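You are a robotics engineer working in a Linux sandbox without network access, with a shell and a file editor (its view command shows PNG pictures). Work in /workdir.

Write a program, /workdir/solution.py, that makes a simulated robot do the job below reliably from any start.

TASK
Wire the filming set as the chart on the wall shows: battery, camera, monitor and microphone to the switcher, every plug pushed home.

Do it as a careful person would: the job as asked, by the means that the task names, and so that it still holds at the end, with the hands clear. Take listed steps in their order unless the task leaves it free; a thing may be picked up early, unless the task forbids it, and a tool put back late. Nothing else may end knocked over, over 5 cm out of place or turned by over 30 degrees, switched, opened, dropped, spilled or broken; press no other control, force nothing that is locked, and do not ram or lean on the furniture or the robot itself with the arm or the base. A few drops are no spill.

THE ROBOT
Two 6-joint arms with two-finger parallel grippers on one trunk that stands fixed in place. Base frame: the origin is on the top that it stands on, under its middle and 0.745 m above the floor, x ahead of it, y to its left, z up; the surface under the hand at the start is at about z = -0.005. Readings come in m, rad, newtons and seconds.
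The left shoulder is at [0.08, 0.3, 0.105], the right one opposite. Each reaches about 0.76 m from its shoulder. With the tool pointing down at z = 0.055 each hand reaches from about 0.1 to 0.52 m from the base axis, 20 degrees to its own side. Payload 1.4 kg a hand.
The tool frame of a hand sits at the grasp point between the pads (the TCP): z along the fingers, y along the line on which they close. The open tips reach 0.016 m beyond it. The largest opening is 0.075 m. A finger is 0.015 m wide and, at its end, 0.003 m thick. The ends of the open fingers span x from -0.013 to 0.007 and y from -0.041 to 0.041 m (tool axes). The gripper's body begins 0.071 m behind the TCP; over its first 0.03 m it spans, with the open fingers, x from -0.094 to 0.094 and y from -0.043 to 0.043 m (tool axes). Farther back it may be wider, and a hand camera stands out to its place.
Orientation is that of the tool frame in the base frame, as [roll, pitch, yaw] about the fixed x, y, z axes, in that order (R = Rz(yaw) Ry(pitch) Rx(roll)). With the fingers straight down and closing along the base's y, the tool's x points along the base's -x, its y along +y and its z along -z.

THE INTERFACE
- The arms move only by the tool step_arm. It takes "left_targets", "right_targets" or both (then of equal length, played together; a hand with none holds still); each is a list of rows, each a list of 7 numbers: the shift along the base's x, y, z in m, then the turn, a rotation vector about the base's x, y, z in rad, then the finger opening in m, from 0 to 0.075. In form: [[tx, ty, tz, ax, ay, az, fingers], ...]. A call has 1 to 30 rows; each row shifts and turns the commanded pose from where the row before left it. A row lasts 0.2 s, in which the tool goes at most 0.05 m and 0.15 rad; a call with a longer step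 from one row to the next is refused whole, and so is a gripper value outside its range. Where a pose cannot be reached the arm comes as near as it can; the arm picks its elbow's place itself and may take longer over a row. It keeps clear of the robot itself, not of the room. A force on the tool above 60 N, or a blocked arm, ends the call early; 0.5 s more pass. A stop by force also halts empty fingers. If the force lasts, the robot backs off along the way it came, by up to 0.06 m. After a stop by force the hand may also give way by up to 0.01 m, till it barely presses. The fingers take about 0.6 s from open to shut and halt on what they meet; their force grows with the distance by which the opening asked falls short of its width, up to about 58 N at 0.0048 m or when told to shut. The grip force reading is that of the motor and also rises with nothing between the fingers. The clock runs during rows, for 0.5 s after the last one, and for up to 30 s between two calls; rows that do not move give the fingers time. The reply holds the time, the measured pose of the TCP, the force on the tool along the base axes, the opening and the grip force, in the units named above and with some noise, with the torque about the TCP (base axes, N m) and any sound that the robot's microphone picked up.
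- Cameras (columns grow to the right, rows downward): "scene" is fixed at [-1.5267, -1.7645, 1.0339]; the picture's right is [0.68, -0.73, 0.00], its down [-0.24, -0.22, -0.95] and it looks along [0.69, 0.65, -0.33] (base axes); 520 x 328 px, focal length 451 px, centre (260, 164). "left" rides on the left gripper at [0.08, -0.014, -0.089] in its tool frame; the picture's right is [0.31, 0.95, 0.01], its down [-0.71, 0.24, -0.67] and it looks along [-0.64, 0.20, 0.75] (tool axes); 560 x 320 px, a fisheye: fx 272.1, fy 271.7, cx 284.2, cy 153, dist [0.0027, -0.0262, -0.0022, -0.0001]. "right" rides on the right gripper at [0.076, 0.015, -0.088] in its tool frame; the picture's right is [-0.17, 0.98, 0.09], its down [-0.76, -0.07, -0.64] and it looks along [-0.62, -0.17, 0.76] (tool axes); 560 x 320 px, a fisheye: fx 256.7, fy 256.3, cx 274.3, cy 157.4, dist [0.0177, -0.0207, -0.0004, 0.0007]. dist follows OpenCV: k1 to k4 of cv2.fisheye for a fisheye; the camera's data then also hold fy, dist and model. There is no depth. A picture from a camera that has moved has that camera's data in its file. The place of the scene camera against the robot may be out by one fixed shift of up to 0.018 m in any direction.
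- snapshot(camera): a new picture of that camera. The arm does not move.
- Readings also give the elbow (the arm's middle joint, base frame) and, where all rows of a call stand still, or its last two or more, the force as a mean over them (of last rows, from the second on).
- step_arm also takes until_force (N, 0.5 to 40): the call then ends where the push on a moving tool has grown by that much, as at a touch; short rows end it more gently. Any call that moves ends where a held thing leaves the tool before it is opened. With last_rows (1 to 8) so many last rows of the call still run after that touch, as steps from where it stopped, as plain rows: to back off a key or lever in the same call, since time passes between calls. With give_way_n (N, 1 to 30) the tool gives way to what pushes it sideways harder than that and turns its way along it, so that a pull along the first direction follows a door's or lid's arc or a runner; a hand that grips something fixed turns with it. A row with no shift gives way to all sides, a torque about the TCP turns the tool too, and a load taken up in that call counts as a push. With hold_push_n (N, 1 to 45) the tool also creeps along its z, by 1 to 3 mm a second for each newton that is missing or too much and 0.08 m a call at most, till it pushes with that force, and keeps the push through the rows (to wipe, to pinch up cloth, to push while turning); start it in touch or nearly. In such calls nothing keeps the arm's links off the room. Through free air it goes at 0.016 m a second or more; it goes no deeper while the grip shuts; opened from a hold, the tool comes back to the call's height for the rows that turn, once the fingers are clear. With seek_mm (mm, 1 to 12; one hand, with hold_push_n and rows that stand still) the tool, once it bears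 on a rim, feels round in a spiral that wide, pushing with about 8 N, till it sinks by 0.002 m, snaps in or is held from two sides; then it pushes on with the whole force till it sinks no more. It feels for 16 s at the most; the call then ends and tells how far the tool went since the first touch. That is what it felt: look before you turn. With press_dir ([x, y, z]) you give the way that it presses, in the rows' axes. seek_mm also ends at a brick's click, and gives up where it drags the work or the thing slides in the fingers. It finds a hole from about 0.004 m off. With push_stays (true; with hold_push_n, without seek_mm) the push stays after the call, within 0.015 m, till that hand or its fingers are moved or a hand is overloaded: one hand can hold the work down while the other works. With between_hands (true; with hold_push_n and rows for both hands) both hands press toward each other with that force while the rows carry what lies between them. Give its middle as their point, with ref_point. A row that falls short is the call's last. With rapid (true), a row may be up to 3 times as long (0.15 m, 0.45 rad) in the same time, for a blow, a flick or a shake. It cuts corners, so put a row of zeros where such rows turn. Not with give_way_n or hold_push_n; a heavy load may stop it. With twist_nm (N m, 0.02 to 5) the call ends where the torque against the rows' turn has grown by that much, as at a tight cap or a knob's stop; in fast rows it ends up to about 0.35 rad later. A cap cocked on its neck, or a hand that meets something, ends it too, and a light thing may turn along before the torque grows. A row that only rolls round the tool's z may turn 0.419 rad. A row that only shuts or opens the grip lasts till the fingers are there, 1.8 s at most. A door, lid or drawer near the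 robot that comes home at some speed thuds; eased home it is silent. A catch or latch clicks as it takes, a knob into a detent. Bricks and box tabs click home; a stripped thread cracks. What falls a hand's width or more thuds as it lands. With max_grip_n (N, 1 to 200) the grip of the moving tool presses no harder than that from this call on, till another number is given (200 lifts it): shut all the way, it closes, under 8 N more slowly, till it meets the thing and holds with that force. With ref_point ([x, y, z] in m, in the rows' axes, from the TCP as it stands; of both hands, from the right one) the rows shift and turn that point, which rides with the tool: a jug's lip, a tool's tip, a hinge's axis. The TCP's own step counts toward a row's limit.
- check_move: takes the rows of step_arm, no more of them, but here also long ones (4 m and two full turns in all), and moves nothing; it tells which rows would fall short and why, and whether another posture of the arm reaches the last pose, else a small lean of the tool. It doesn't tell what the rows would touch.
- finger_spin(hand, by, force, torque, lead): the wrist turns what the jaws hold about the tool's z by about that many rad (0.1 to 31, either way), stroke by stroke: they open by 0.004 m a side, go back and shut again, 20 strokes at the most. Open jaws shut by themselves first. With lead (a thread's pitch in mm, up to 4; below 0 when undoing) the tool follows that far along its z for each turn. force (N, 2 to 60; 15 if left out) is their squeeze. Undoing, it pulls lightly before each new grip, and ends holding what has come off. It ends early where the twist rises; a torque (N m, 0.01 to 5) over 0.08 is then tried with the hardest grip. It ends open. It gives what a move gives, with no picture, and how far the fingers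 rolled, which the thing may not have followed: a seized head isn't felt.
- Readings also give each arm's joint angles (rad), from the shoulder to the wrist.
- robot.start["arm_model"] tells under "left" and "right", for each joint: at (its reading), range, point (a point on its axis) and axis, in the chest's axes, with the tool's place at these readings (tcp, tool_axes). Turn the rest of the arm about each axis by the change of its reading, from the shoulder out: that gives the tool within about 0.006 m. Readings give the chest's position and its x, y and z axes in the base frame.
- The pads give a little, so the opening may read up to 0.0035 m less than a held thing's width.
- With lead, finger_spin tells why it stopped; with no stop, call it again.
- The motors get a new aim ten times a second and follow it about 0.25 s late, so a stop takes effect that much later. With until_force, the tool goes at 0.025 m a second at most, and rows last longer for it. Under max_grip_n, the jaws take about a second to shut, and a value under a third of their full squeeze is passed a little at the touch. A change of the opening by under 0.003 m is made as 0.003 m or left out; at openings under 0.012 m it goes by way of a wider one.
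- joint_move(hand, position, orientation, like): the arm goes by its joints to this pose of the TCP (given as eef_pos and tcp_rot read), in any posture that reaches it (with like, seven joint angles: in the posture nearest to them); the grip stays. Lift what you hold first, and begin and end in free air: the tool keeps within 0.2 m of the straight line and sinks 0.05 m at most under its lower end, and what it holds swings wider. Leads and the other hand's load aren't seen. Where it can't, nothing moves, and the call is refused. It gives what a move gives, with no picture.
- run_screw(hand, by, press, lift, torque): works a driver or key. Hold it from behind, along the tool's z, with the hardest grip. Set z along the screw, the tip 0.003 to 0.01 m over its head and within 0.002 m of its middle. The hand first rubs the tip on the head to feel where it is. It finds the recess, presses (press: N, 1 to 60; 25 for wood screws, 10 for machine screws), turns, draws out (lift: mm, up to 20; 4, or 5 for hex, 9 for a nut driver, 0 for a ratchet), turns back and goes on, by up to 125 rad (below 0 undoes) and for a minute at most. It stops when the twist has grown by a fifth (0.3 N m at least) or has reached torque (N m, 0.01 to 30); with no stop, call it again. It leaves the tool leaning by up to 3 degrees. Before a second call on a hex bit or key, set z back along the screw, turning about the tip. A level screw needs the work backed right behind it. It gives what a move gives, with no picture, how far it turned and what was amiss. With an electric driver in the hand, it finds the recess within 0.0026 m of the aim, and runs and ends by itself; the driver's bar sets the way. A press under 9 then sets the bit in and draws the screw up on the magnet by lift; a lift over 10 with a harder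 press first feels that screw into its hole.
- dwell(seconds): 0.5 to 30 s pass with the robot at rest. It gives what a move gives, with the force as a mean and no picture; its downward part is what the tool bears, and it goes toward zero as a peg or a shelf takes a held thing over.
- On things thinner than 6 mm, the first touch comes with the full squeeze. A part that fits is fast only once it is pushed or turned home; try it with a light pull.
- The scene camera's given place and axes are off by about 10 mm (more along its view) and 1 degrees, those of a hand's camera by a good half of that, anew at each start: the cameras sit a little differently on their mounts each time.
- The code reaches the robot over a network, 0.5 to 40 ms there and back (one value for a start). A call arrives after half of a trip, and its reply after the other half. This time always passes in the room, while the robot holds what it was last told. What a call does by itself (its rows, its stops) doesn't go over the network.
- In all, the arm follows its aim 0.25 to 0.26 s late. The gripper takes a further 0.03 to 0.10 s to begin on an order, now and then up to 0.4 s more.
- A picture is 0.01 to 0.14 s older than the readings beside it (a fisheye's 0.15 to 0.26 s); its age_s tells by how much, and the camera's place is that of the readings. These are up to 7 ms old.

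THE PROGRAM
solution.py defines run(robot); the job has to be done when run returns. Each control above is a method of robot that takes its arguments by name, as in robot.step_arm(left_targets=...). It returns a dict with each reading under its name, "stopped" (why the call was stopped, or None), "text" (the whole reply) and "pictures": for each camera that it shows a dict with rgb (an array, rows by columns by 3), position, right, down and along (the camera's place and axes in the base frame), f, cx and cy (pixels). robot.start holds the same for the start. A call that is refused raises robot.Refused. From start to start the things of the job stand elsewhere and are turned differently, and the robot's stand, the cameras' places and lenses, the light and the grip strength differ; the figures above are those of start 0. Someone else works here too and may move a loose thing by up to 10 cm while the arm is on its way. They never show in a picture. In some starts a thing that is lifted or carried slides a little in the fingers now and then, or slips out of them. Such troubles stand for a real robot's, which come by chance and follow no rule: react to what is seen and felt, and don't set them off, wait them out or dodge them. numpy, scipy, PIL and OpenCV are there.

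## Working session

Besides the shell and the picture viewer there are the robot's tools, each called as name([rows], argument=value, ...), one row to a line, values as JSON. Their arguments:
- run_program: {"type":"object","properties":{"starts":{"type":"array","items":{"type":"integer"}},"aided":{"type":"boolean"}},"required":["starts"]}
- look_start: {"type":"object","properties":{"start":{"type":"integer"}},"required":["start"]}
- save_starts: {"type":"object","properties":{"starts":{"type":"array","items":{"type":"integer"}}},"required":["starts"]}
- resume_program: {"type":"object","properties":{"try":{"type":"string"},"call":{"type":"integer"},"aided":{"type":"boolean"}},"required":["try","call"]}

Start 0 reads:
t: 0.0
left_eef_pos: [0.3977, 0.2984, 0.1319]
left_tcp_rot: [-3.14, -0.002, -3.138]
left_wrist_force: [-0.3, -0.6, 0.7]
left_torque: [0.01, -0.02, 0.03]
left_opening: 0.075
left_grasp_force: 0.1
left_joint angles: [0.003, 0.435, 0.0, 1.265, 1.442, 1.569, 0.007]
left_elbow: [0.1909, 0.3001, 0.3439]
right_eef_pos: [0.301, -0.2423, 0.1305]
right_tcp_rot: [3.138, 0.003, -3.14]
right_wrist_force: [0.4, 0.7, 0.0]
right_torque: [0.01, -0.01, 0.01]
right_opening: 0.075
right_grasp_force: 0.0
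right_joint angles: [0.199, 0.066, 0.0, 1.735, 1.337, 1.569, 0.197]
right_elbow: [0.0971, -0.293, 0.368]
chest position: [0.0001, -0.0001, 0.1049]
chest axes: [[1.0, 0.0, 0.0], [0.0, 1.0, 0.0], [0.0, 0.0, 1.0]]
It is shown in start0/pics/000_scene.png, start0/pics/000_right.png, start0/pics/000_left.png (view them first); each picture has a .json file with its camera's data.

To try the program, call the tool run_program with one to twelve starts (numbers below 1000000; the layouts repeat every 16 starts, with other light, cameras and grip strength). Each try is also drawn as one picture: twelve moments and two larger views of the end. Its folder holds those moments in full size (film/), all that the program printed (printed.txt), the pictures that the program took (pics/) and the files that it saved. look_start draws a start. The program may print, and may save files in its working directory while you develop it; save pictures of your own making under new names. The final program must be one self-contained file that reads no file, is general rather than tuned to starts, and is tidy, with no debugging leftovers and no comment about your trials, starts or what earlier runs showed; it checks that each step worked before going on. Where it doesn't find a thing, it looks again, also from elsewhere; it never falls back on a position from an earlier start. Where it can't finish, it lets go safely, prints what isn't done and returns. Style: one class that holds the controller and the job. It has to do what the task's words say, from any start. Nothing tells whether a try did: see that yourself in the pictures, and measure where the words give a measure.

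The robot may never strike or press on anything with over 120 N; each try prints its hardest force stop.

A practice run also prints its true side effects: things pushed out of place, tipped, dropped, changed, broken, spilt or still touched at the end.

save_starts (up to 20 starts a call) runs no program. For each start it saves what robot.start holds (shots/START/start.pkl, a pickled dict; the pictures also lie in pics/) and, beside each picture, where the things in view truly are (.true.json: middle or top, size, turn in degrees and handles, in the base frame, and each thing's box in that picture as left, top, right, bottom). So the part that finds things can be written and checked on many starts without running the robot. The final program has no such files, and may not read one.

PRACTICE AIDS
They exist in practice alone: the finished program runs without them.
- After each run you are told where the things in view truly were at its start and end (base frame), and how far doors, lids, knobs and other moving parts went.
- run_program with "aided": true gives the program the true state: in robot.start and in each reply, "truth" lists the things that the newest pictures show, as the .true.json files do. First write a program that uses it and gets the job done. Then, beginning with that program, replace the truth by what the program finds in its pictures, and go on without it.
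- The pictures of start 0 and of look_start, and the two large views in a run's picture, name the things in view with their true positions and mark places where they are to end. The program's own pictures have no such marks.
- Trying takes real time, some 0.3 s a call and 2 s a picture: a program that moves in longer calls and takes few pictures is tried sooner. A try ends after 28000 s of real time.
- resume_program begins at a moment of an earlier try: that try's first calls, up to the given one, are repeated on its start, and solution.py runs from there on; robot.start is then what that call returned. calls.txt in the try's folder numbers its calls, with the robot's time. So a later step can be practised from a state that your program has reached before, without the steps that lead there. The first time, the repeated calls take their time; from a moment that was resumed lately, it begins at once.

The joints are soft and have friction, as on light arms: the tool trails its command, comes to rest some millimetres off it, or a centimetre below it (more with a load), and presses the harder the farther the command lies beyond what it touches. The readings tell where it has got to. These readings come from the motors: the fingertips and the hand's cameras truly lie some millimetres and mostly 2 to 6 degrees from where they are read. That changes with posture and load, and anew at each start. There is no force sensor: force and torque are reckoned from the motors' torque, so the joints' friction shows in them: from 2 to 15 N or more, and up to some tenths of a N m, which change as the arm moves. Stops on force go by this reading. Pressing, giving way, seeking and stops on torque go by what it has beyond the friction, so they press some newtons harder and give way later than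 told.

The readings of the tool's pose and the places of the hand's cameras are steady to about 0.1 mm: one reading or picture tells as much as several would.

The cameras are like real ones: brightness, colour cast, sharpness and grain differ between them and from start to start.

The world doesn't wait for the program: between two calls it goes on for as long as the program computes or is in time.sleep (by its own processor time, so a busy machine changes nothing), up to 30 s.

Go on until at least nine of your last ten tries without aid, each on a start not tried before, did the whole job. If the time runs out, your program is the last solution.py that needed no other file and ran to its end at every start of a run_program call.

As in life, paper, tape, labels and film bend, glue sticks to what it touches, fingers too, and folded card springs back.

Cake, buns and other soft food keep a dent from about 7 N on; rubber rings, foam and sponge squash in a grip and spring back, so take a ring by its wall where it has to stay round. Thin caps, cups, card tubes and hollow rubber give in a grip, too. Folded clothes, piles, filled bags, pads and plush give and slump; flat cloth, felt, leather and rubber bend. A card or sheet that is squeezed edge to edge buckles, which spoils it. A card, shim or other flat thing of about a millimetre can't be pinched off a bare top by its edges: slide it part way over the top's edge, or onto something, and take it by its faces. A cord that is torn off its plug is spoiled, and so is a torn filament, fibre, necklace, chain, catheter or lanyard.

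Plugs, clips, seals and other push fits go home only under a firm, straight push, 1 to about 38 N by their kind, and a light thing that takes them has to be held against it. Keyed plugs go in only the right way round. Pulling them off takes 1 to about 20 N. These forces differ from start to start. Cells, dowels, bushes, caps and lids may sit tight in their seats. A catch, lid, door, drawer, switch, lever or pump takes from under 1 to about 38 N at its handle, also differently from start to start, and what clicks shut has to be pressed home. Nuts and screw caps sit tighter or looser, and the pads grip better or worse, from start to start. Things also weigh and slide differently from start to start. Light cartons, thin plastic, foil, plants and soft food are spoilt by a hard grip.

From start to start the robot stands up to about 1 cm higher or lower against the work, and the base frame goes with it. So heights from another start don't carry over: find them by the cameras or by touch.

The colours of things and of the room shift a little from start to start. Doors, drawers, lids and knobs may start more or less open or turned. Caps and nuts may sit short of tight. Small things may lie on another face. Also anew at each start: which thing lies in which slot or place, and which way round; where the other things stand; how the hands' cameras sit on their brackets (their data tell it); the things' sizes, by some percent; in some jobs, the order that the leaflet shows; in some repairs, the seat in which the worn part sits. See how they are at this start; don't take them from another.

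```bash
cd /workdir; ls -laR . | head -50; nproc; free -g; python3 -c "import cv2, numpy, scipy; print(cv2.__version__, numpy.__version__, scipy.__version__)"; pip list 2>/dev/null
```

```text
.:
total 16
drwxr-xr-x  4 agent agent 4096 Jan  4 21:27 .
drwxr-xr-x 22 root  root  4096 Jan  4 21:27 ..
drwxr-xr-x  2 agent agent 4096 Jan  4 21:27 pics
drwxr-xr-x  3 agent agent 4096 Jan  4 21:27 start0

./pics:
total 8
drwxr-xr-x 2 agent agent 4096 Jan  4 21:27 .
drwxr-xr-x 4 agent agent 4096 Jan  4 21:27 ..

./start0:
total 12
drwxr-xr-x 3 agent agent 4096 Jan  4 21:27 .
drwxr-xr-x 4 agent agent 4096 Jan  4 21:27 ..
drwxr-xr-x 2 agent agent 4096 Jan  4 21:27 pics

./start0/pics:
total 732
drwxr-xr-x 2 agent agent   4096 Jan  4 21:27 .
drwxr-xr-x 3 agent agent   4096 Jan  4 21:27 ..
-rw-r--r-- 1 agent agent    275 Jan  1  1970 000_left.json
-rw-r--r-- 1 agent agent 277722 Jan  1  1970 000_left.png
-rw-r--r-- 1 agent agent    275 Jan  1  1970 000_right.json
-rw-r--r-- 1 agent agent 222246 Jan  1  1970 000_right.png
-rw-r--r-- 1 agent agent    199 Jan  1  1970 000_scene.json
-rw-r--r-- 1 agent agent 224350 Jan  1  1970 000_scene.png
2
               total        used        free      shared  buff/cache   available
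Mem:               3           0           3           0           0           3
Swap:              0           0           0
4.12.0 2.3.5 1.16.1
```

View /workdir/start0/pics/000_scene.png

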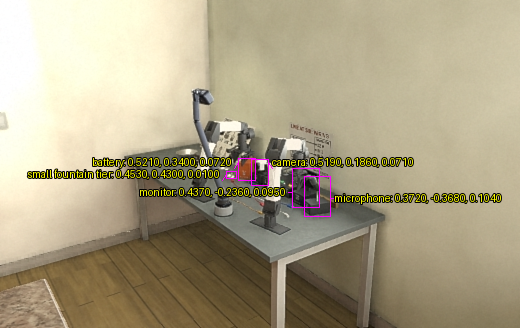

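View /workdir/start0/pics/000_left.png

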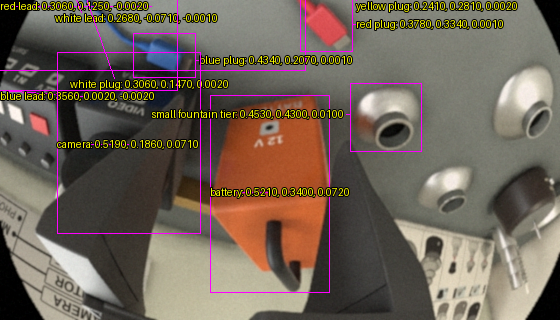

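View /workdir/start0/pics/000_right.png

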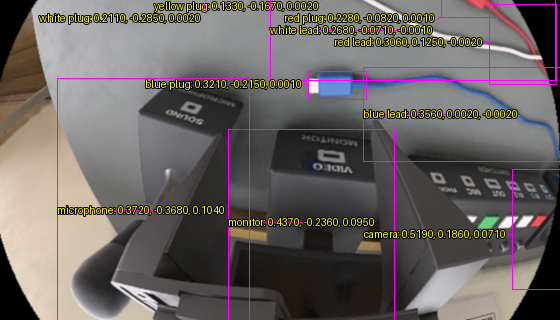

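save_starts(starts=[0,1,2,3,4,5,6,7,8,9,10,11,12,13,14,15])

```text
shots/0: start.pkl, pics/000_scene.true.json, pics/000_right.true.json, pics/000_left.true.json
shots/1: start.pkl, pics/000_scene.true.json, pics/000_right.true.json, pics/000_left.true.json
shots/2: start.pkl, pics/000_scene.true.json, pics/000_right.true.json, pics/000_left.true.json
shots/3: start.pkl, pics/000_scene.true.json, pics/000_right.true.json, pics/000_left.true.json
shots/4: start.pkl, pics/000_scene.true.json, pics/000_right.true.json, pics/000_left.true.json
shots/5: start.pkl, pics/000_scene.true.json, pics/000_right.true.json, pics/000_left.true.json
shots/6: start.pkl, pics/000_scene.true.json, pics/000_right.true.json, pics/000_left.true.json
shots/7: start.pkl, pics/000_scene.true.json, pics/000_right.true.json, pics/000_left.true.json
shots/8: start.pkl, pics/000_scene.true.json, pics/000_right.true.json, pics/000_left.true.json
shots/9: start.pkl, pics/000_scene.true.json, pics/000_right.true.json, pics/000_left.true.json
shots/10: start.pkl, pics/000_scene.true.json, pics/000_right.true.json, pics/000_left.true.json
shots/11: start.pkl, pics/000_scene.true.json, pics/000_right.true.json, pics/000_left.true.json
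shots/12: start.pkl, pics/000_scene.true.json, pics/000_right.true.json, pics/000_left.true.json
shots/13: start.pkl, pics/000_scene.true.json, pics/000_right.true.json, pics/000_left.true.json
shots/14: start.pkl, pics/000_scene.true.json, pics/000_right.true.json, pics/000_left.true.json
shots/15: start.pkl, pics/000_scene.true.json, pics/000_right.true.json, pics/000_left.true.json
```

```bash
cd /workdir; cat start0/pics/*.json; ls -R shots | head -40
```

```text
{"position": [0.3188, 0.2848, 0.223], "right": [-0.3129, 0.9498, -0.007], "down": [0.7069, 0.2378, 0.6662], "along": [0.6343, 0.2035, -0.7458], "f": 272.1, "cx": 284.2, "cy": 153.0, "fy": 271.7, "dist": [0.0027, -0.0262, -0.0022, -0.0001], "model": "fisheye", "age_s": 0.218}{"position": [0.2246, -0.2276, 0.219], "right": [0.1667, 0.9826, -0.0822], "down": [0.7613, -0.0753, 0.644], "along": [0.6266, -0.1699, -0.7607], "f": 256.7, "cx": 274.3, "cy": 157.4, "fy": 256.3, "dist": [0.0177, -0.0207, -0.0004, 0.0007], "model": "fisheye", "age_s": 0.23}{"position": [-1.5267, -1.7645, 1.0339], "right": [0.683, -0.7304, 0.0], "down": [-0.2382, -0.2227, -0.9453], "along": [0.6905, 0.6457, -0.3261], "f": 450.6, "cx": 260.0, "cy": 164.0, "age_s": 0.107}shots:
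0
1
10
11
12
13
14
15
2
3
4
5
6
7
8
9

shots/0:
pics
start.pkl

shots/0/pics:
000_left.json
000_left.png
000_left.true.json
000_right.json
000_right.png
000_right.true.json
000_scene.json
000_scene.png
000_scene.true.json

shots/1:
pics
start.pkl

shots/1/pics:
000_left.json
000_left.png
```

```bash
cd /workdir; for c in left right scene; do echo == $c; cat shots/0/pics/000_$c.true.json; echo; done; python3 -c "
import pickle
d=pickle.load(open('shots/0/start.pkl','rb'))
for k,v in d.items():
    if k=='pictures':
        for c in v: print(c,{a:(b.shape if a=='rgb' else b) for a,b in v[c].items()})
    else: print(k,repr(v))
"
```

```text
== left
{"time_s": 0.0, "things": [{"name": "yellow plug", "centre": [0.241, 0.281, 0.002], "size": [0.014, 0.014, 0.072], "yaw": -22.0, "tilt": 90, "foot_top_z": [-0.005, 0.009], "box": [300, -141, 352, -119]}, {"name": "yellow plug", "centre": [0.133, -0.167, 0.002], "size": [0.014, 0.014, 0.072], "yaw": 174.0, "tilt": 90, "foot_top_z": [-0.005, 0.009]}, {"name": "red lead", "centre": [0.306, 0.125, -0.002], "corners": [[0.237, -0.06, 0.001], [0.237, -0.06, 0.001], [0.366, 0.313, 0.001], [0.366, 0.313, 0.001]], "top_z": 0.001, "box": [-2, -141, 305, 70]}, {"name": "red plug", "centre": [0.378, 0.334, 0.001], "size": [0.02, 0.013, 0.052], "yaw": -31.0, "tilt": 90, "foot_top_z": [-0.005, 0.008], "box": [300, -2, 352, 51]}, {"name": "red plug", "centre": [0.228, -0.082, 0.001], "size": [0.02, 0.013, 0.052], "yaw": 159.0, "tilt": 90, "foot_top_z": [-0.005, 0.008]}, {"name": "white lead", "centre": [0.268, -0.071, -0.001], "corners": [[0.301, 0.123, 0.002], [0.22, -0.262, 0.002], [0.22, -0.262, 0.002], [0.301, 0.123, 0.002]], "top_z": 0.002, "box": [55, -100, 107, -56]}, {"name": "white plug", "centre": [0.306, 0.147, 0.002], "size": [0.014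, 0.014, 0.052], "yaw": -11.0, "tilt": 90, "foot_top_z": [-0.006, 0.009], "box": [70, -112, 159, -47]}, {"name": "white plug", "centre": [0.211, -0.285, 0.002], "size": [0.014, 0.014, 0.052], "yaw": 160.0, "tilt": 90, "foot_top_z": [-0.006, 0.009]}, {"name": "blue lead", "centre": [0.356, 0.002, -0.002], "corners": [[0.321, -0.191, 0.001], [0.321, -0.191, 0.001], [0.427, 0.185, 0.001], [0.427, 0.185, 0.001]], "top_z": 0.001, "box": [-6, -89, 177, 90]}, {"name": "blue plug", "centre": [0.434, 0.207, 0.001], "size": [0.02, 0.013, 0.052], "yaw": -16.0, "tilt": 90, "foot_top_z": [-0.005, 0.008], "box": [133, 33, 195, 77]}, {"name": "blue plug", "centre": [0.321, -0.215, 0.001], "size": [0.02, 0.013, 0.052], "yaw": 179.0, "tilt": 90, "foot_top_z": [-0.005, 0.008]}, {"name": "battery", "centre": [0.521, 0.34, 0.072], "size": [0.083, 0.126, 0.154], "yaw": -63.0, "tilt": 0, "foot_top_z": [-0.005, 0.148], "box": [210, 95, 329, 292]}, {"name": "monitor", "centre": [0.437, -0.236, 0.095], "size": [0.16, 0.126, 0.201], "yaw": -101.0, "tilt": 0, "foot_top_z": [-0.005, 0.196]}, {"name": "microphone", "centre": [0.372, -0.368, 0.104], "size": [0.083, 0.126, 0.217], "yaw": -115.0, "tilt": 0, "foot_top_z": [-0.005, 0.212]}, {"name": "camera", "centre": [0.519, 0.186, 0.071], "size": [0.097, 0.126, 0.152], "yaw": -96.0, "tilt": 0, "foot_top_z": [-0.005, 0.147], "box": [57, 52, 200, 233]}, {"name": "small fountain tier", "centre": [0.453, 0.43, 0.01], "size": [0.076, 0.076, 0.03], "yaw": -101.0, "tilt": 0, "foot_top_z": [-0.005, 0.025], "box": [350, 83, 421, 151]}]}
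== right
{"time_s": 0.0, "things": [{"name": "yellow plug", "centre": [0.241, 0.281, 0.002], "size": [0.014, 0.014, 0.072], "yaw": -22.0, "tilt": 90, "foot_top_z": [-0.005, 0.009]}, {"name": "yellow plug", "centre": [0.133, -0.167, 0.002], "size": [0.014, 0.014, 0.072], "yaw": 174.0, "tilt": 90, "foot_top_z": [-0.005, 0.009], "box": [325, -127, 419, -97]}, {"name": "red lead", "centre": [0.306, 0.125, -0.002], "corners": [[0.237, -0.06, 0.001], [0.237, -0.06, 0.001], [0.366, 0.313, 0.001], [0.366, 0.313, 0.001]], "top_z": 0.001, "box": [489, 4, 556, 84]}, {"name": "red plug", "centre": [0.378, 0.334, 0.001], "size": [0.02, 0.013, 0.052], "yaw": -31.0, "tilt": 90, "foot_top_z": [-0.005, 0.008]}, {"name": "red plug", "centre": [0.228, -0.082, 0.001], "size": [0.02, 0.013, 0.052], "yaw": 159.0, "tilt": 90, "foot_top_z": [-0.005, 0.008], "box": [441, -34, 497, 17]}, {"name": "white lead", "centre": [0.268, -0.071, -0.001], "corners": [[0.301, 0.123, 0.002], [0.22, -0.262, 0.002], [0.22, -0.262, 0.002], [0.301, 0.123, 0.002]], "top_z": 0.002, "box": [270, -24, 555, 80]}, {"name": "white plug", "centre": [0.306, 0.147, 0.002], "size": [0.014, 0.014, 0.052], "yaw": -11.0, "tilt": 90, "foot_top_z": [-0.006, 0.009]}, {"name": "white plug", "centre": [0.211, -0.285, 0.002], "size": [0.014, 0.014, 0.052], "yaw": 160.0, "tilt": 90, "foot_top_z": [-0.006, 0.009], "box": [207, -39, 272, -14]}, {"name": "blue lead", "centre": [0.356, 0.002, -0.002], "corners": [[0.321, -0.191, 0.001], [0.321, -0.191, 0.001], [0.427, 0.185, 0.001], [0.427, 0.185, 0.001]], "top_z": 0.001, "box": [363, 67, 562, 161]}, {"name": "blue plug", "centre": [0.434, 0.207, 0.001], "size": [0.02, 0.013, 0.052], "yaw": -16.0, "tilt": 90, "foot_top_z": [-0.005, 0.008]}, {"name": "blue plug", "centre": [0.321, -0.215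, 0.001], "size": [0.02, 0.013, 0.052], "yaw": 179.0, "tilt": 90, "foot_top_z": [-0.005, 0.008], "box": [308, 71, 366, 99]}, {"name": "battery", "centre": [0.521, 0.34, 0.072], "size": [0.083, 0.126, 0.154], "yaw": -63.0, "tilt": 0, "foot_top_z": [-0.005, 0.148]}, {"name": "monitor", "centre": [0.437, -0.236, 0.095], "size": [0.16, 0.126, 0.201], "yaw": -101.0, "tilt": 0, "foot_top_z": [-0.005, 0.196], "box": [228, 129, 394, 321]}, {"name": "microphone", "centre": [0.372, -0.368, 0.104], "size": [0.083, 0.126, 0.217], "yaw": -115.0, "tilt": 0, "foot_top_z": [-0.005, 0.212], "box": [57, 78, 249, 347]}, {"name": "camera", "centre": [0.519, 0.186, 0.071], "size": [0.097, 0.126, 0.152], "yaw": -96.0, "tilt": 0, "foot_top_z": [-0.005, 0.147], "box": [512, 169, 562, 289]}, {"name": "small fountain tier", "centre": [0.453, 0.43, 0.01], "size": [0.076, 0.076, 0.03], "yaw": -101.0, "tilt": 0, "foot_top_z": [-0.005, 0.025]}]}
== scene
{"time_s": 0.0, "things": [{"name": "yellow plug", "centre": [0.241, 0.281, 0.002], "size": [0.014, 0.014, 0.072], "yaw": -22.0, "tilt": 90, "foot_top_z": [-0.005, 0.009]}, {"name": "yellow plug", "centre": [0.133, -0.167, 0.002], "size": [0.014, 0.014, 0.072], "yaw": 174.0, "tilt": 90, "foot_top_z": [-0.005, 0.009]}, {"name": "red lead", "centre": [0.306, 0.125, -0.002], "corners": [[0.237, -0.06, 0.001], [0.237, -0.06, 0.001], [0.366, 0.313, 0.001], [0.366, 0.313, 0.001]], "top_z": 0.001}, {"name": "red plug", "centre": [0.378, 0.334, 0.001], "size": [0.02, 0.013, 0.052], "yaw": -31.0, "tilt": 90, "foot_top_z": [-0.005, 0.008]}, {"name": "red plug", "centre": [0.228, -0.082, 0.001], "size": [0.02, 0.013, 0.052], "yaw": 159.0, "tilt": 90, "foot_top_z": [-0.005, 0.008]}, {"name": "white lead", "centre": [0.268, -0.071, -0.001], "corners": [[0.301, 0.123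, 0.002], [0.22, -0.262, 0.002], [0.22, -0.262, 0.002], [0.301, 0.123, 0.002]], "top_z": 0.002}, {"name": "white plug", "centre": [0.306, 0.147, 0.002], "size": [0.014, 0.014, 0.052], "yaw": -11.0, "tilt": 90, "foot_top_z": [-0.006, 0.009]}, {"name": "white plug", "centre": [0.211, -0.285, 0.002], "size": [0.014, 0.014, 0.052], "yaw": 160.0, "tilt": 90, "foot_top_z": [-0.006, 0.009]}, {"name": "blue lead", "centre": [0.356, 0.002, -0.002], "corners": [[0.321, -0.191, 0.001], [0.321, -0.191, 0.001], [0.427, 0.185, 0.001], [0.427, 0.185, 0.001]], "top_z": 0.001}, {"name": "blue plug", "centre": [0.434, 0.207, 0.001], "size": [0.02, 0.013, 0.052], "yaw": -16.0, "tilt": 90, "foot_top_z": [-0.005, 0.008]}, {"name": "blue plug", "centre": [0.321, -0.215, 0.001], "size": [0.02, 0.013, 0.052], "yaw": 179.0, "tilt": 90, "foot_top_z": [-0.005, 0.008]}, {"name": "battery", "centre": [0.521, 0.34, 0.072], "size": [0.083, 0.126, 0.154], "yaw": -63.0, "tilt": 0, "foot_top_z": [-0.005, 0.148], "box": [238, 158, 255, 180]}, {"name": "monitor", "centre": [0.437, -0.236, 0.095], "size": [0.16, 0.126, 0.201], "yaw": -101.0, "tilt": 0, "foot_top_z": [-0.005, 0.196], "box": [292, 168, 319, 207]}, {"name": "microphone", "centre": [0.372, -0.368, 0.104], "size": [0.083, 0.126, 0.217], "yaw": -115.0, "tilt": 0, "foot_top_z": [-0.005, 0.212], "box": [304, 176, 330, 216]}, {"name": "camera", "centre": [0.519, 0.186, 0.071], "size": [0.097, 0.126, 0.152], "yaw": -96.0, "tilt": 0, "foot_top_z": [-0.005, 0.147], "box": [251, 159, 268, 185]}, {"name": "small fountain tier", "centre": [0.453, 0.43, 0.01], "size": [0.076, 0.076, 0.03], "yaw": -101.0, "tilt": 0, "foot_top_z": [-0.005, 0.025], "box": [226, 171, 236, 178]}]}
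stopped None
text 't: 0.0\nleft_eef_pos: [0.3977, 0.2984, 0.1319]\nleft_tcp_rot: [-3.14, -0.002, -3.138]\nleft_wrist_force: [-0.3, -0.6, 0.7]\nleft_torque: [0.01, -0.02, 0.03]\nleft_opening: 0.075\nleft_grasp_force: 0.1\nleft_joint angles: [0.003, 0.435, 0.0, 1.265, 1.442, 1.569, 0.007]\nleft_elbow: [0.1909, 0.3001, 0.3439]\nright_eef_pos: [0.301, -0.2423, 0.1305]\nright_tcp_rot: [3.138, 0.003, -3.14]\nright_wrist_force: [0.4, 0.7, 0.0]\nright_torque: [0.01, -0.01, 0.01]\nright_opening: 0.075\nright_grasp_force: 0.0\nright_joint angles: [0.199, 0.066, 0.0, 1.735, 1.337, 1.569, 0.197]\nright_elbow: [0.0971, -0.293, 0.368]\nchest position: [0.0001, -0.0001, 0.1049]\nchest axes: [[1.0, 0.0, 0.0], [0.0, 1.0, 0.0], [0.0, 0.0, 1.0]]'
t 0.0
left_eef_pos [0.3977, 0.2984, 0.1319]
left_tcp_rot [-3.14, -0.002, -3.138]
left_wrist_force [-0.3, -0.6, 0.7]
left_torque [0.01, -0.02, 0.03]
left_opening 0.075
left_grasp_force 0.1
left_joint angles [0.003, 0.435, 0.0, 1.265, 1.442, 1.569, 0.007]
left_elbow [0.1909, 0.3001, 0.3439]
right_eef_pos [0.301, -0.2423, 0.1305]
right_tcp_rot [3.138, 0.003, -3.14]
right_wrist_force [0.4, 0.7, 0.0]
right_torque [0.01, -0.01, 0.01]
right_opening 0.075
right_grasp_force 0.0
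right_joint angles [0.199, 0.066, 0.0, 1.735, 1.337, 1.569, 0.197]
right_elbow [0.0971, -0.293, 0.368]
chest position [0.0001, -0.0001, 0.1049]
chest axes [[1.0, 0.0, 0.0], [0.0, 1.0, 0.0], [0.0, 0.0, 1.0]]
scene {'position': array([-1.5267, -1.7645,  1.0339]), 'right': array([ 0.683 , -0.7304,  0.    ]), 'down': array([-0.2382, -0.2227, -0.9453]), 'along': array([ 0.6905,  0.6457, -0.3261]), 'f': 450.6, 'cx': 260.0, 'cy': 164.0, 'age_s': 0.107, 'rgb': (328, 520, 3)}
right {'position': array([ 0.2246, -0.2276,  0.219 ]), 'right': array([ 0.1667,  0.9826, -0.0822]), 'down': array([ 0.7613, -0.0753,  0.644 ]), 'along': array([ 0.6266, -0.1699, -0.7607]), 'f': 256.7, 'cx': 274.3, 'cy': 157.4, 'fy': 256.3, 'dist': array([ 0.0177, -0.0207, -0.0004,  0.0007]), 'model': 'fisheye', 'age_s': 0.23, 'rgb': (320, 560, 3)}
left {'position': array([0.3188, 0.2848, 0.223 ]), 'right': array([-0.3129,  0.9498, -0.007 ]), 'down': array([0.7069, 0.2378, 0.6662]), 'along': array([ 0.6343,  0.2035, -0.7458]), 'f': 272.1, 'cx': 284.2, 'cy': 153.0, 'fy': 271.7, 'dist': array([ 0.0027, -0.0262, -0.0022, -0.0001]), 'model': 'fisheye', 'age_s': 0.218, 'rgb': (320, 560, 3)}
arm_model {'left': {'at': [0.00349, 0.43511, 0.0, 1.26536, 1.44234, 1.56923, 0.00611], 'range': [[-2.58309, 3.01942], [-1.53589, 2.05949], [0.0, 0.0], [0.03491, 3.05433], [-1.53589, 1.53589], [0.03491, 3.10669], [-2.05949, 2.05949]], 'point': [[0.06, 0.3, -0.0409], [0.08, 0.2999, 0.0], [0.08, 0.2999, 0.0], [0.1913, 0.2995, 0.2394], [0.442, 0.2987, 0.2673], [0.4814, 0.2986, 0.1932], [0.4419, 0.2986, 0.158]], 'axis': [[0.0, 0.0, -1.0], [0.0034, 1.0, 0.0], [0.0, 0.0, 0.0], [0.0034, 1.0, 0.0], [0.0034, 1.0, 0.0], [1.0, -0.0034, -0.0011], [0.0011, 0.0015, 1.0]], 'slides': [False, False, False, False, False, False, False], 'tcp': [0.3977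, 0.2983, 0.027], 'tool_axes': [[-1.0, -0.0028, 0.0011], [-0.0028, 1.0, -0.0015], [-0.0011, -0.0015, -1.0]]}, 'right': {'at': [0.19879, 0.06597, 0.0, 1.73486, 1.33605, 1.5687, 0.19775], 'range': [[-2.58309, 3.01942], [-1.53589, 2.05949], [0.0, 0.0], [0.03491, 3.05433], [-1.53589, 1.53589], [0.03491, 3.10669], [-2.05949, 2.05949]], 'point': [[0.06, -0.3, -0.0409], [0.0796, -0.296, 0.0], [0.0796, -0.296, 0.0], [0.0967, -0.2926, 0.2635], [0.3439, -0.2428, 0.266], [0.383, -0.2349, 0.1922], [0.3444, -0.2426, 0.1567]], 'axis': [[0.0, 0.0, 1.0], [-0.1975, 0.9803, 0.0], [0.0, 0.0, 0.0], [-0.1975, 0.9803, 0.0], [-0.1975, 0.9803, 0.0], [-0.9803, -0.1975, -0.0046], [0.0041, 0.0029, -1.0]], 'slides': [False, False, False, False, False, False, False], 'tcp': [0.301, -0.2423, 0.0255], 'tool_axes': [[-1.0, -0.0011, -0.0041], [-0.0012, 1.0, 0.0029], [0.0041, 0.0029, -1.0]]}}
```

```bash
cd /workdir; mkdir -p dev view; cat > dev/mont.py <<'E'
import cv2,numpy as np,sys
def mont(files,cols,out,scale=1,rot=True,labels=None):
    ims=[]
    for i,f in enumerate(files):
        im=cv2.imread(f) if isinstance(f,str) else f
        if rot: im=im[::-1,::-1]
        im=cv2.resize(im,None,fx=scale,fy=scale,interpolation=cv2.INTER_CUBIC).copy()
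        l=labels[i] if labels else (f if isinstance(f,str) else str(i))
        cv2.putText(im,l[-40:],(3,12),0,0.4,(0,255,255),1)
        ims.append(im)
    h=max(i.shape[0] for i in ims);w=max(i.shape[1] for i in ims)
    rows=(len(ims)+cols-1)//cols
    M=np.zeros((rows*h,cols*w,3),np.uint8)
    for i,im in enumerate(ims):
        M[i//cols*h:i//cols*h+im.shape[0],i%cols*w:i%cols*w+im.shape[1]]=im
    cv2.imwrite(out,M)
if __name__=='__main__':
    mont(sys.argv[4:],int(sys.argv[2]),sys.argv[1],float(sys.argv[3]))
E
python3 dev/mont.py view/a.png 2 1.5 shots/{0,1,2}/pics/000_{left,right}.png
python3 - <<'E'
import json
for s in range(16):
    T={}
    for c in ('scene','left','right'):
        for t in json.load(open(f'/workdir/shots/{s}/pics/000_{c}.true.json'))['things']:
            T[(t['name'],tuple(t['centre']))]=t
    print('--',s)
    print('; '.join(f"{t['name']} {t['centre']} {t.get('yaw')} {t.get('size')[::2] if 'plug' in t['name'] else ''}" for k,t in sorted(T.items()) if 'lead' not in t['name']))
E
```

```text
-- 0
battery [0.521, 0.34, 0.072] -63.0 ; blue plug [0.321, -0.215, 0.001] 179.0 [0.02, 0.052]; blue plug [0.434, 0.207, 0.001] -16.0 [0.02, 0.052]; camera [0.519, 0.186, 0.071] -96.0 ; microphone [0.372, -0.368, 0.104] -115.0 ; monitor [0.437, -0.236, 0.095] -101.0 ; red plug [0.228, -0.082, 0.001] 159.0 [0.02, 0.052]; red plug [0.378, 0.334, 0.001] -31.0 [0.02, 0.052]; small fountain tier [0.453, 0.43, 0.01] -101.0 ; white plug [0.211, -0.285, 0.002] 160.0 [0.014, 0.052]; white plug [0.306, 0.147, 0.002] -11.0 [0.014, 0.052]; yellow plug [0.133, -0.167, 0.002] 174.0 [0.014, 0.072]; yellow plug [0.241, 0.281, 0.002] -22.0 [0.014, 0.072]
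-- 1
battery [0.421, 0.296, 0.072] -85.0 ; blue plug [0.297, 0.169, 0.003] 9.0 [0.02, 0.05]; blue plug [0.342, -0.267, 0.004] -160.0 [0.02, 0.05]; camera [0.45, 0.133, 0.071] -69.0 ; fountain crown [0.385, 0.392, 0.011] -83.0 ; monitor [0.436, -0.314, 0.095] -93.0 ; red plug [0.295, -0.39, 0.003] 164.0 [0.02, 0.05]; red plug [0.353, 0.006, 0.004] -40.0 [0.02, 0.05]; white plug [0.208, -0.437, 0.003] 157.0 [0.013, 0.051]; white plug [0.232, -0.007, 0.003] -13.0 [0.013, 0.051]; yellow plug [0.158, 0.099, 0.003] 24.0 [0.013, 0.07]; yellow plug [0.186, -0.36, 0.003] 175.0 [0.013, 0.07]
-- 2
battery [0.438, 0.36, 0.071] -106.0 ; blue plug [0.296, -0.141, 0.004] 171.0 [0.019, 0.049]; blue plug [0.299, 0.283, 0.004] 23.0 [0.019, 0.049]; camera [0.454, 0.21, 0.07] -83.0 ; microphone [0.422, -0.374, 0.102] -97.0 ; monitor [0.475, -0.222, 0.094] -90.0 ; red plug [0.162, 0.304, 0.004] 14.0 [0.019, 0.049]; red plug [0.235, -0.112, 0.005] -142.0 [0.019, 0.049]; white plug [0.243, 0.248, 0.005] 56.0 [0.013, 0.049]; white plug [0.39, -0.143, 0.005] -176.0 [0.013, 0.049]; yellow plug [0.153, 0.122, 0.005] 17.0 [0.013, 0.068]; yellow plug [0.163, -0.335, 0.005] 179.0 [0.013, 0.068]
-- 3
battery [0.4, 0.395, 0.066] -103.0 ; blue plug [0.359, 0.251, -0.002] 3.0 [0.02, 0.05]; blue plug [0.396, -0.188, -0.002] -173.0 [0.02, 0.05]; camera [0.471, 0.242, 0.065] -87.0 ; microphone [0.464, -0.351, 0.097] -82.0 ; monitor [0.498, -0.175, 0.089] -86.0 ; red plug [0.254, 0.392, -0.002] 1.0 [0.02, 0.05]; red plug [0.262, -0.05, -0.002] -179.0 [0.02, 0.05]; white plug [0.311, -0.286, -0.002] 174.0 [0.013, 0.05]; white plug [0.311, 0.15, -0.002] 21.0 [0.013, 0.05]; yellow plug [0.207, 0.288, -0.002] 32.0 [0.013, 0.07]; yellow plug [0.232, -0.166, -0.002] 180.0 [0.013, 0.07]
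-- 4
battery [0.47, 0.348, 0.069] -147.0 ; blue plug [0.32, -0.213, 0.001] -168.0 [0.02, 0.049]; blue plug [0.416, 0.181, 0.001] -49.0 [0.02, 0.049]; camera [0.506, 0.182, 0.068] -90.0 ; microphone [0.375, -0.394, 0.099] -95.0 ; monitor [0.44, -0.258, 0.092] -100.0 ; red plug [0.224, -0.125, 0.001] 152.0 [0.02, 0.049]; red plug [0.345, 0.297, 0.001] -1.0 [0.02, 0.049]; small fountain tier [0.38, 0.447, 0.01] -59.0 ; white plug [0.257, -0.349, 0.002] 177.0 [0.013, 0.05]; yellow plug [0.158, -0.132, 0.002] -152.0 [0.013, 0.069]; yellow plug [0.224, 0.289, 0.002] -22.0 [0.013, 0.069]
-- 5
blue plug [0.317, 0.337, -0.004] -25.0 [0.02, 0.05]; blue plug [0.404, -0.081, -0.004] -172.0 [0.02, 0.05]; camera [0.449, 0.358, 0.064] -90.0 ; microphone [0.513, -0.226, 0.096] -111.0 ; monitor [0.523, -0.07, 0.088] -83.0 ; red plug [0.238, 0.409, -0.004] -19.0 [0.02, 0.05]; red plug [0.28, -0.021, -0.004] -174.0 [0.02, 0.05]; switcher [0.497, 0.153, 0.03] -83.0 ; white plug [0.306, 0.268, -0.003] 2.0 [0.013, 0.051]; white plug [0.338, -0.169, -0.003] 177.0 [0.013, 0.051]; yellow plug [0.2, 0.325, -0.003] -3.0 [0.013, 0.07]; yellow plug [0.267, -0.126, -0.003] -166.0 [0.013, 0.07]
-- 6
battery [0.533, 0.409, 0.069] -74.0 ; blue plug [0.351, 0.339, -0.002] -28.0 [0.021, 0.052]; blue plug [0.378, -0.09, -0.001] 171.0 [0.021, 0.052]; camera [0.502, 0.28, 0.068] -96.0 ; microphone [0.462, -0.332, 0.101] -93.0 ; monitor [0.472, -0.172, 0.093] -103.0 ; red plug [0.233, 0.324, -0.002] 26.0 [0.021, 0.052]; red plug [0.251, -0.092, -0.002] 166.0 [0.021, 0.052]; white plug [0.342, -0.257, -0.001] 154.0 [0.014, 0.052]; white plug [0.43, 0.159, -0.001] -16.0 [0.014, 0.052]; yellow plug [0.142, 0.248, -0.001] 33.0 [0.014, 0.072]; yellow plug [0.154, -0.202, -0.001] 174.0 [0.014, 0.072]
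-- 7
battery [0.41, 0.288, 0.071] -85.0 ; blue plug [0.33, -0.239, 0.004] -170.0 [0.02, 0.049]; blue plug [0.336, 0.179, 0.004] 21.0 [0.02, 0.049]; camera [0.471, 0.163, 0.07] -93.0 ; microphone [0.463, -0.446, 0.102] -44.0 ; monitor [0.507, -0.263, 0.094] -87.0 ; red plug [0.289, 0.153, 0.004] -15.0 [0.02, 0.049]; red plug [0.408, -0.2, 0.004] 165.0 [0.02, 0.049]; small fountain tier [0.345, 0.403, 0.013] -98.0 ; white plug [0.294, -0.356, 0.004] -178.0 [0.013, 0.05]; white plug [0.308, 0.078, 0.005] -17.0 [0.013, 0.05]; yellow plug [0.148, -0.226, 0.004] -179.0 [0.013, 0.069]
-- 8
battery [0.412, 0.442, 0.071] -52.0 ; blue plug [0.313, 0.28, 0.0] 44.0 [0.02, 0.051]; blue plug [0.391, -0.142, 0.0] -162.0 [0.02, 0.051]; camera [0.439, 0.31, 0.07] -48.0 ; microphone [0.443, -0.328, 0.102] -147.0 ; monitor [0.487, -0.171, 0.094] -86.0 ; red plug [0.237, -0.162, 0.001] 149.0 [0.02, 0.051]; red plug [0.259, 0.255, 0.0] 12.0 [0.02, 0.051]; white plug [0.309, -0.265, 0.001] 178.0 [0.014, 0.052]; white plug [0.352, 0.168, 0.001] -20.0 [0.014, 0.052]; yellow plug [0.173, 0.2, 0.001] 24.0 [0.014, 0.072]; yellow plug [0.272, -0.245, 0.001] 176.0 [0.014, 0.072]
-- 9
battery [0.512, 0.287, 0.071] -65.0 ; blue plug [0.273, -0.233, -0.001] 172.0 [0.021, 0.053]; blue plug [0.404, 0.188, -0.001] -28.0 [0.021, 0.053]; microphone [0.299, -0.421, 0.104] -157.0 ; monitor [0.392, -0.303, 0.095] -105.0 ; red plug [0.187, -0.077, -0.001] 117.0 [0.021, 0.053]; red plug [0.272, 0.302, -0.001] -32.0 [0.021, 0.053]; small fountain tier [0.448, 0.389, 0.008] -82.0 ; white plug [0.251, -0.231, -0.001] 179.0 [0.014, 0.053]; white plug [0.301, 0.207, -0.001] -12.0 [0.014, 0.053]; yellow plug [0.145, -0.381, -0.001] 168.0 [0.014, 0.074]; yellow plug [0.157, 0.066, -0.001] -22.0 [0.014, 0.074]
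-- 10
battery [0.449, 0.377, 0.07] -71.0 ; blue plug [0.301, -0.124, 0.002] 177.0 [0.02, 0.05]; blue plug [0.304, 0.316, 0.002] -21.0 [0.02, 0.05]; camera [0.472, 0.198, 0.069] -97.0 ; microphone [0.416, -0.408, 0.101] -130.0 ; monitor [0.449, -0.231, 0.093] -94.0 ; red plug [0.21, -0.221, 0.002] -176.0 [0.02, 0.05]; red plug [0.261, 0.141, 0.002] -77.0 [0.02, 0.05]; white plug [0.269, -0.286, 0.003] 164.0 [0.013, 0.05]; white plug [0.371, 0.141, 0.003] -9.0 [0.013, 0.05]; yellow plug [0.189, -0.102, 0.003] 174.0 [0.013, 0.07]; yellow plug [0.212, 0.352, 0.003] -2.0 [0.013, 0.07]
-- 11
battery [0.511, 0.313, 0.069] -96.0 ; blue plug [0.296, -0.313, 0.0] -159.0 [0.02, 0.05]; blue plug [0.382, 0.101, 0.0] -15.0 [0.02, 0.05]; camera [0.489, 0.159, 0.068] -90.0 ; fountain crown [0.512, 0.434, 0.008] -60.0 ; microphone [0.375, -0.408, 0.099] -85.0 ; monitor [0.447, -0.264, 0.092] -99.0 ; red plug [0.3, 0.274, 0.0] 23.0 [0.02, 0.05]; red plug [0.344, -0.163, 0.0] -179.0 [0.02, 0.05]; white plug [0.182, -0.251, 0.001] 159.0 [0.013, 0.05]; white plug [0.314, 0.172, 0.001] -15.0 [0.013, 0.05]; yellow plug [0.202, 0.247, 0.001] 53.0 [0.013, 0.07]
-- 12
battery [0.357, 0.38, 0.068] -90.0 ; blue plug [0.357, 0.275, 0.001] 10.0 [0.019, 0.049]; blue plug [0.389, -0.133, 0.001] -156.0 [0.019, 0.049]; camera [0.434, 0.249, 0.067] -87.0 ; microphone [0.542, -0.329, 0.099] -107.0 ; monitor [0.537, -0.168, 0.091] -80.0 ; red plug [0.268, 0.271, 0.001] 28.0 [0.019, 0.049]; red plug [0.326, -0.153, 0.003] 178.0 [0.019, 0.049]; white plug [0.315, 0.124, 0.003] -1.0 [0.013, 0.049]; white plug [0.408, -0.297, 0.002] -178.0 [0.013, 0.049]; yellow plug [0.199, 0.131, 0.002] 18.0 [0.013, 0.068]; yellow plug [0.229, -0.321, 0.002] -175.0 [0.013, 0.068]
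-- 13
battery [0.522, 0.318, 0.07] -130.0 ; blue plug [0.321, -0.147, -0.002] 141.0 [0.021, 0.053]; blue plug [0.35, 0.263, -0.002] -47.0 [0.021, 0.053]; camera [0.502, 0.159, 0.069] -99.0 ; microphone [0.377, -0.451, 0.103] -158.0 ; monitor [0.431, -0.277, 0.095] -97.0 ; red plug [0.181, -0.266, -0.002] 169.0 [0.021, 0.053]; red plug [0.236, 0.174, -0.002] 2.0 [0.021, 0.053]; white plug [0.243, -0.232, -0.001] 166.0 [0.014, 0.053]; white plug [0.33, 0.196, -0.001] 14.0 [0.014, 0.053]; yellow plug [0.136, 0.046, -0.001] 18.0 [0.014, 0.074]; yellow plug [0.254, -0.404, -0.001] -165.0 [0.014, 0.074]
-- 14
battery [0.391, 0.4, 0.074] -79.0 ; blue plug [0.275, 0.322, 0.004] 11.0 [0.02, 0.051]; blue plug [0.351, -0.114, 0.004] -175.0 [0.02, 0.051]; camera [0.437, 0.281, 0.073] -75.0 ; microphone [0.531, -0.324, 0.105] -48.0 ; monitor [0.522, -0.153, 0.097] -80.0 ; red plug [0.18, 0.332, 0.004] 17.0 [0.02, 0.051]; red plug [0.325, -0.085, 0.004] -158.0 [0.02, 0.051]; small fountain tier [0.309, 0.525, 0.012] -42.0 ; white plug [0.276, 0.147, 0.004] 20.0 [0.014, 0.052]; white plug [0.426, -0.267, 0.004] -165.0 [0.014, 0.052]; yellow plug [0.3, -0.302, 0.004] -159.0 [0.014, 0.071]
-- 15
battery [0.373, 0.344, 0.069] -21.0 ; blue plug [0.379, 0.155, -0.001] -20.0 [0.02, 0.051]; blue plug [0.402, -0.272, -0.001] -179.0 [0.02, 0.051]; camera [0.49, 0.238, 0.068] -94.0 ; microphone [0.484, -0.379, 0.1] -105.0 ; monitor [0.495, -0.197, 0.092] -91.0 ; red plug [0.219, 0.346, -0.001] 4.0 [0.02, 0.051]; red plug [0.252, -0.096, -0.001] -176.0 [0.02, 0.051]; small fountain tier [0.288, 0.488, 0.008] -88.0 ; white plug [0.268, 0.228, 0.0] -24.0 [0.013, 0.051]; white plug [0.313, -0.187, 0.0] -149.0 [0.013, 0.051]; yellow plug [0.229, -0.218, 0.0] -130.0 [0.013, 0.071]
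```

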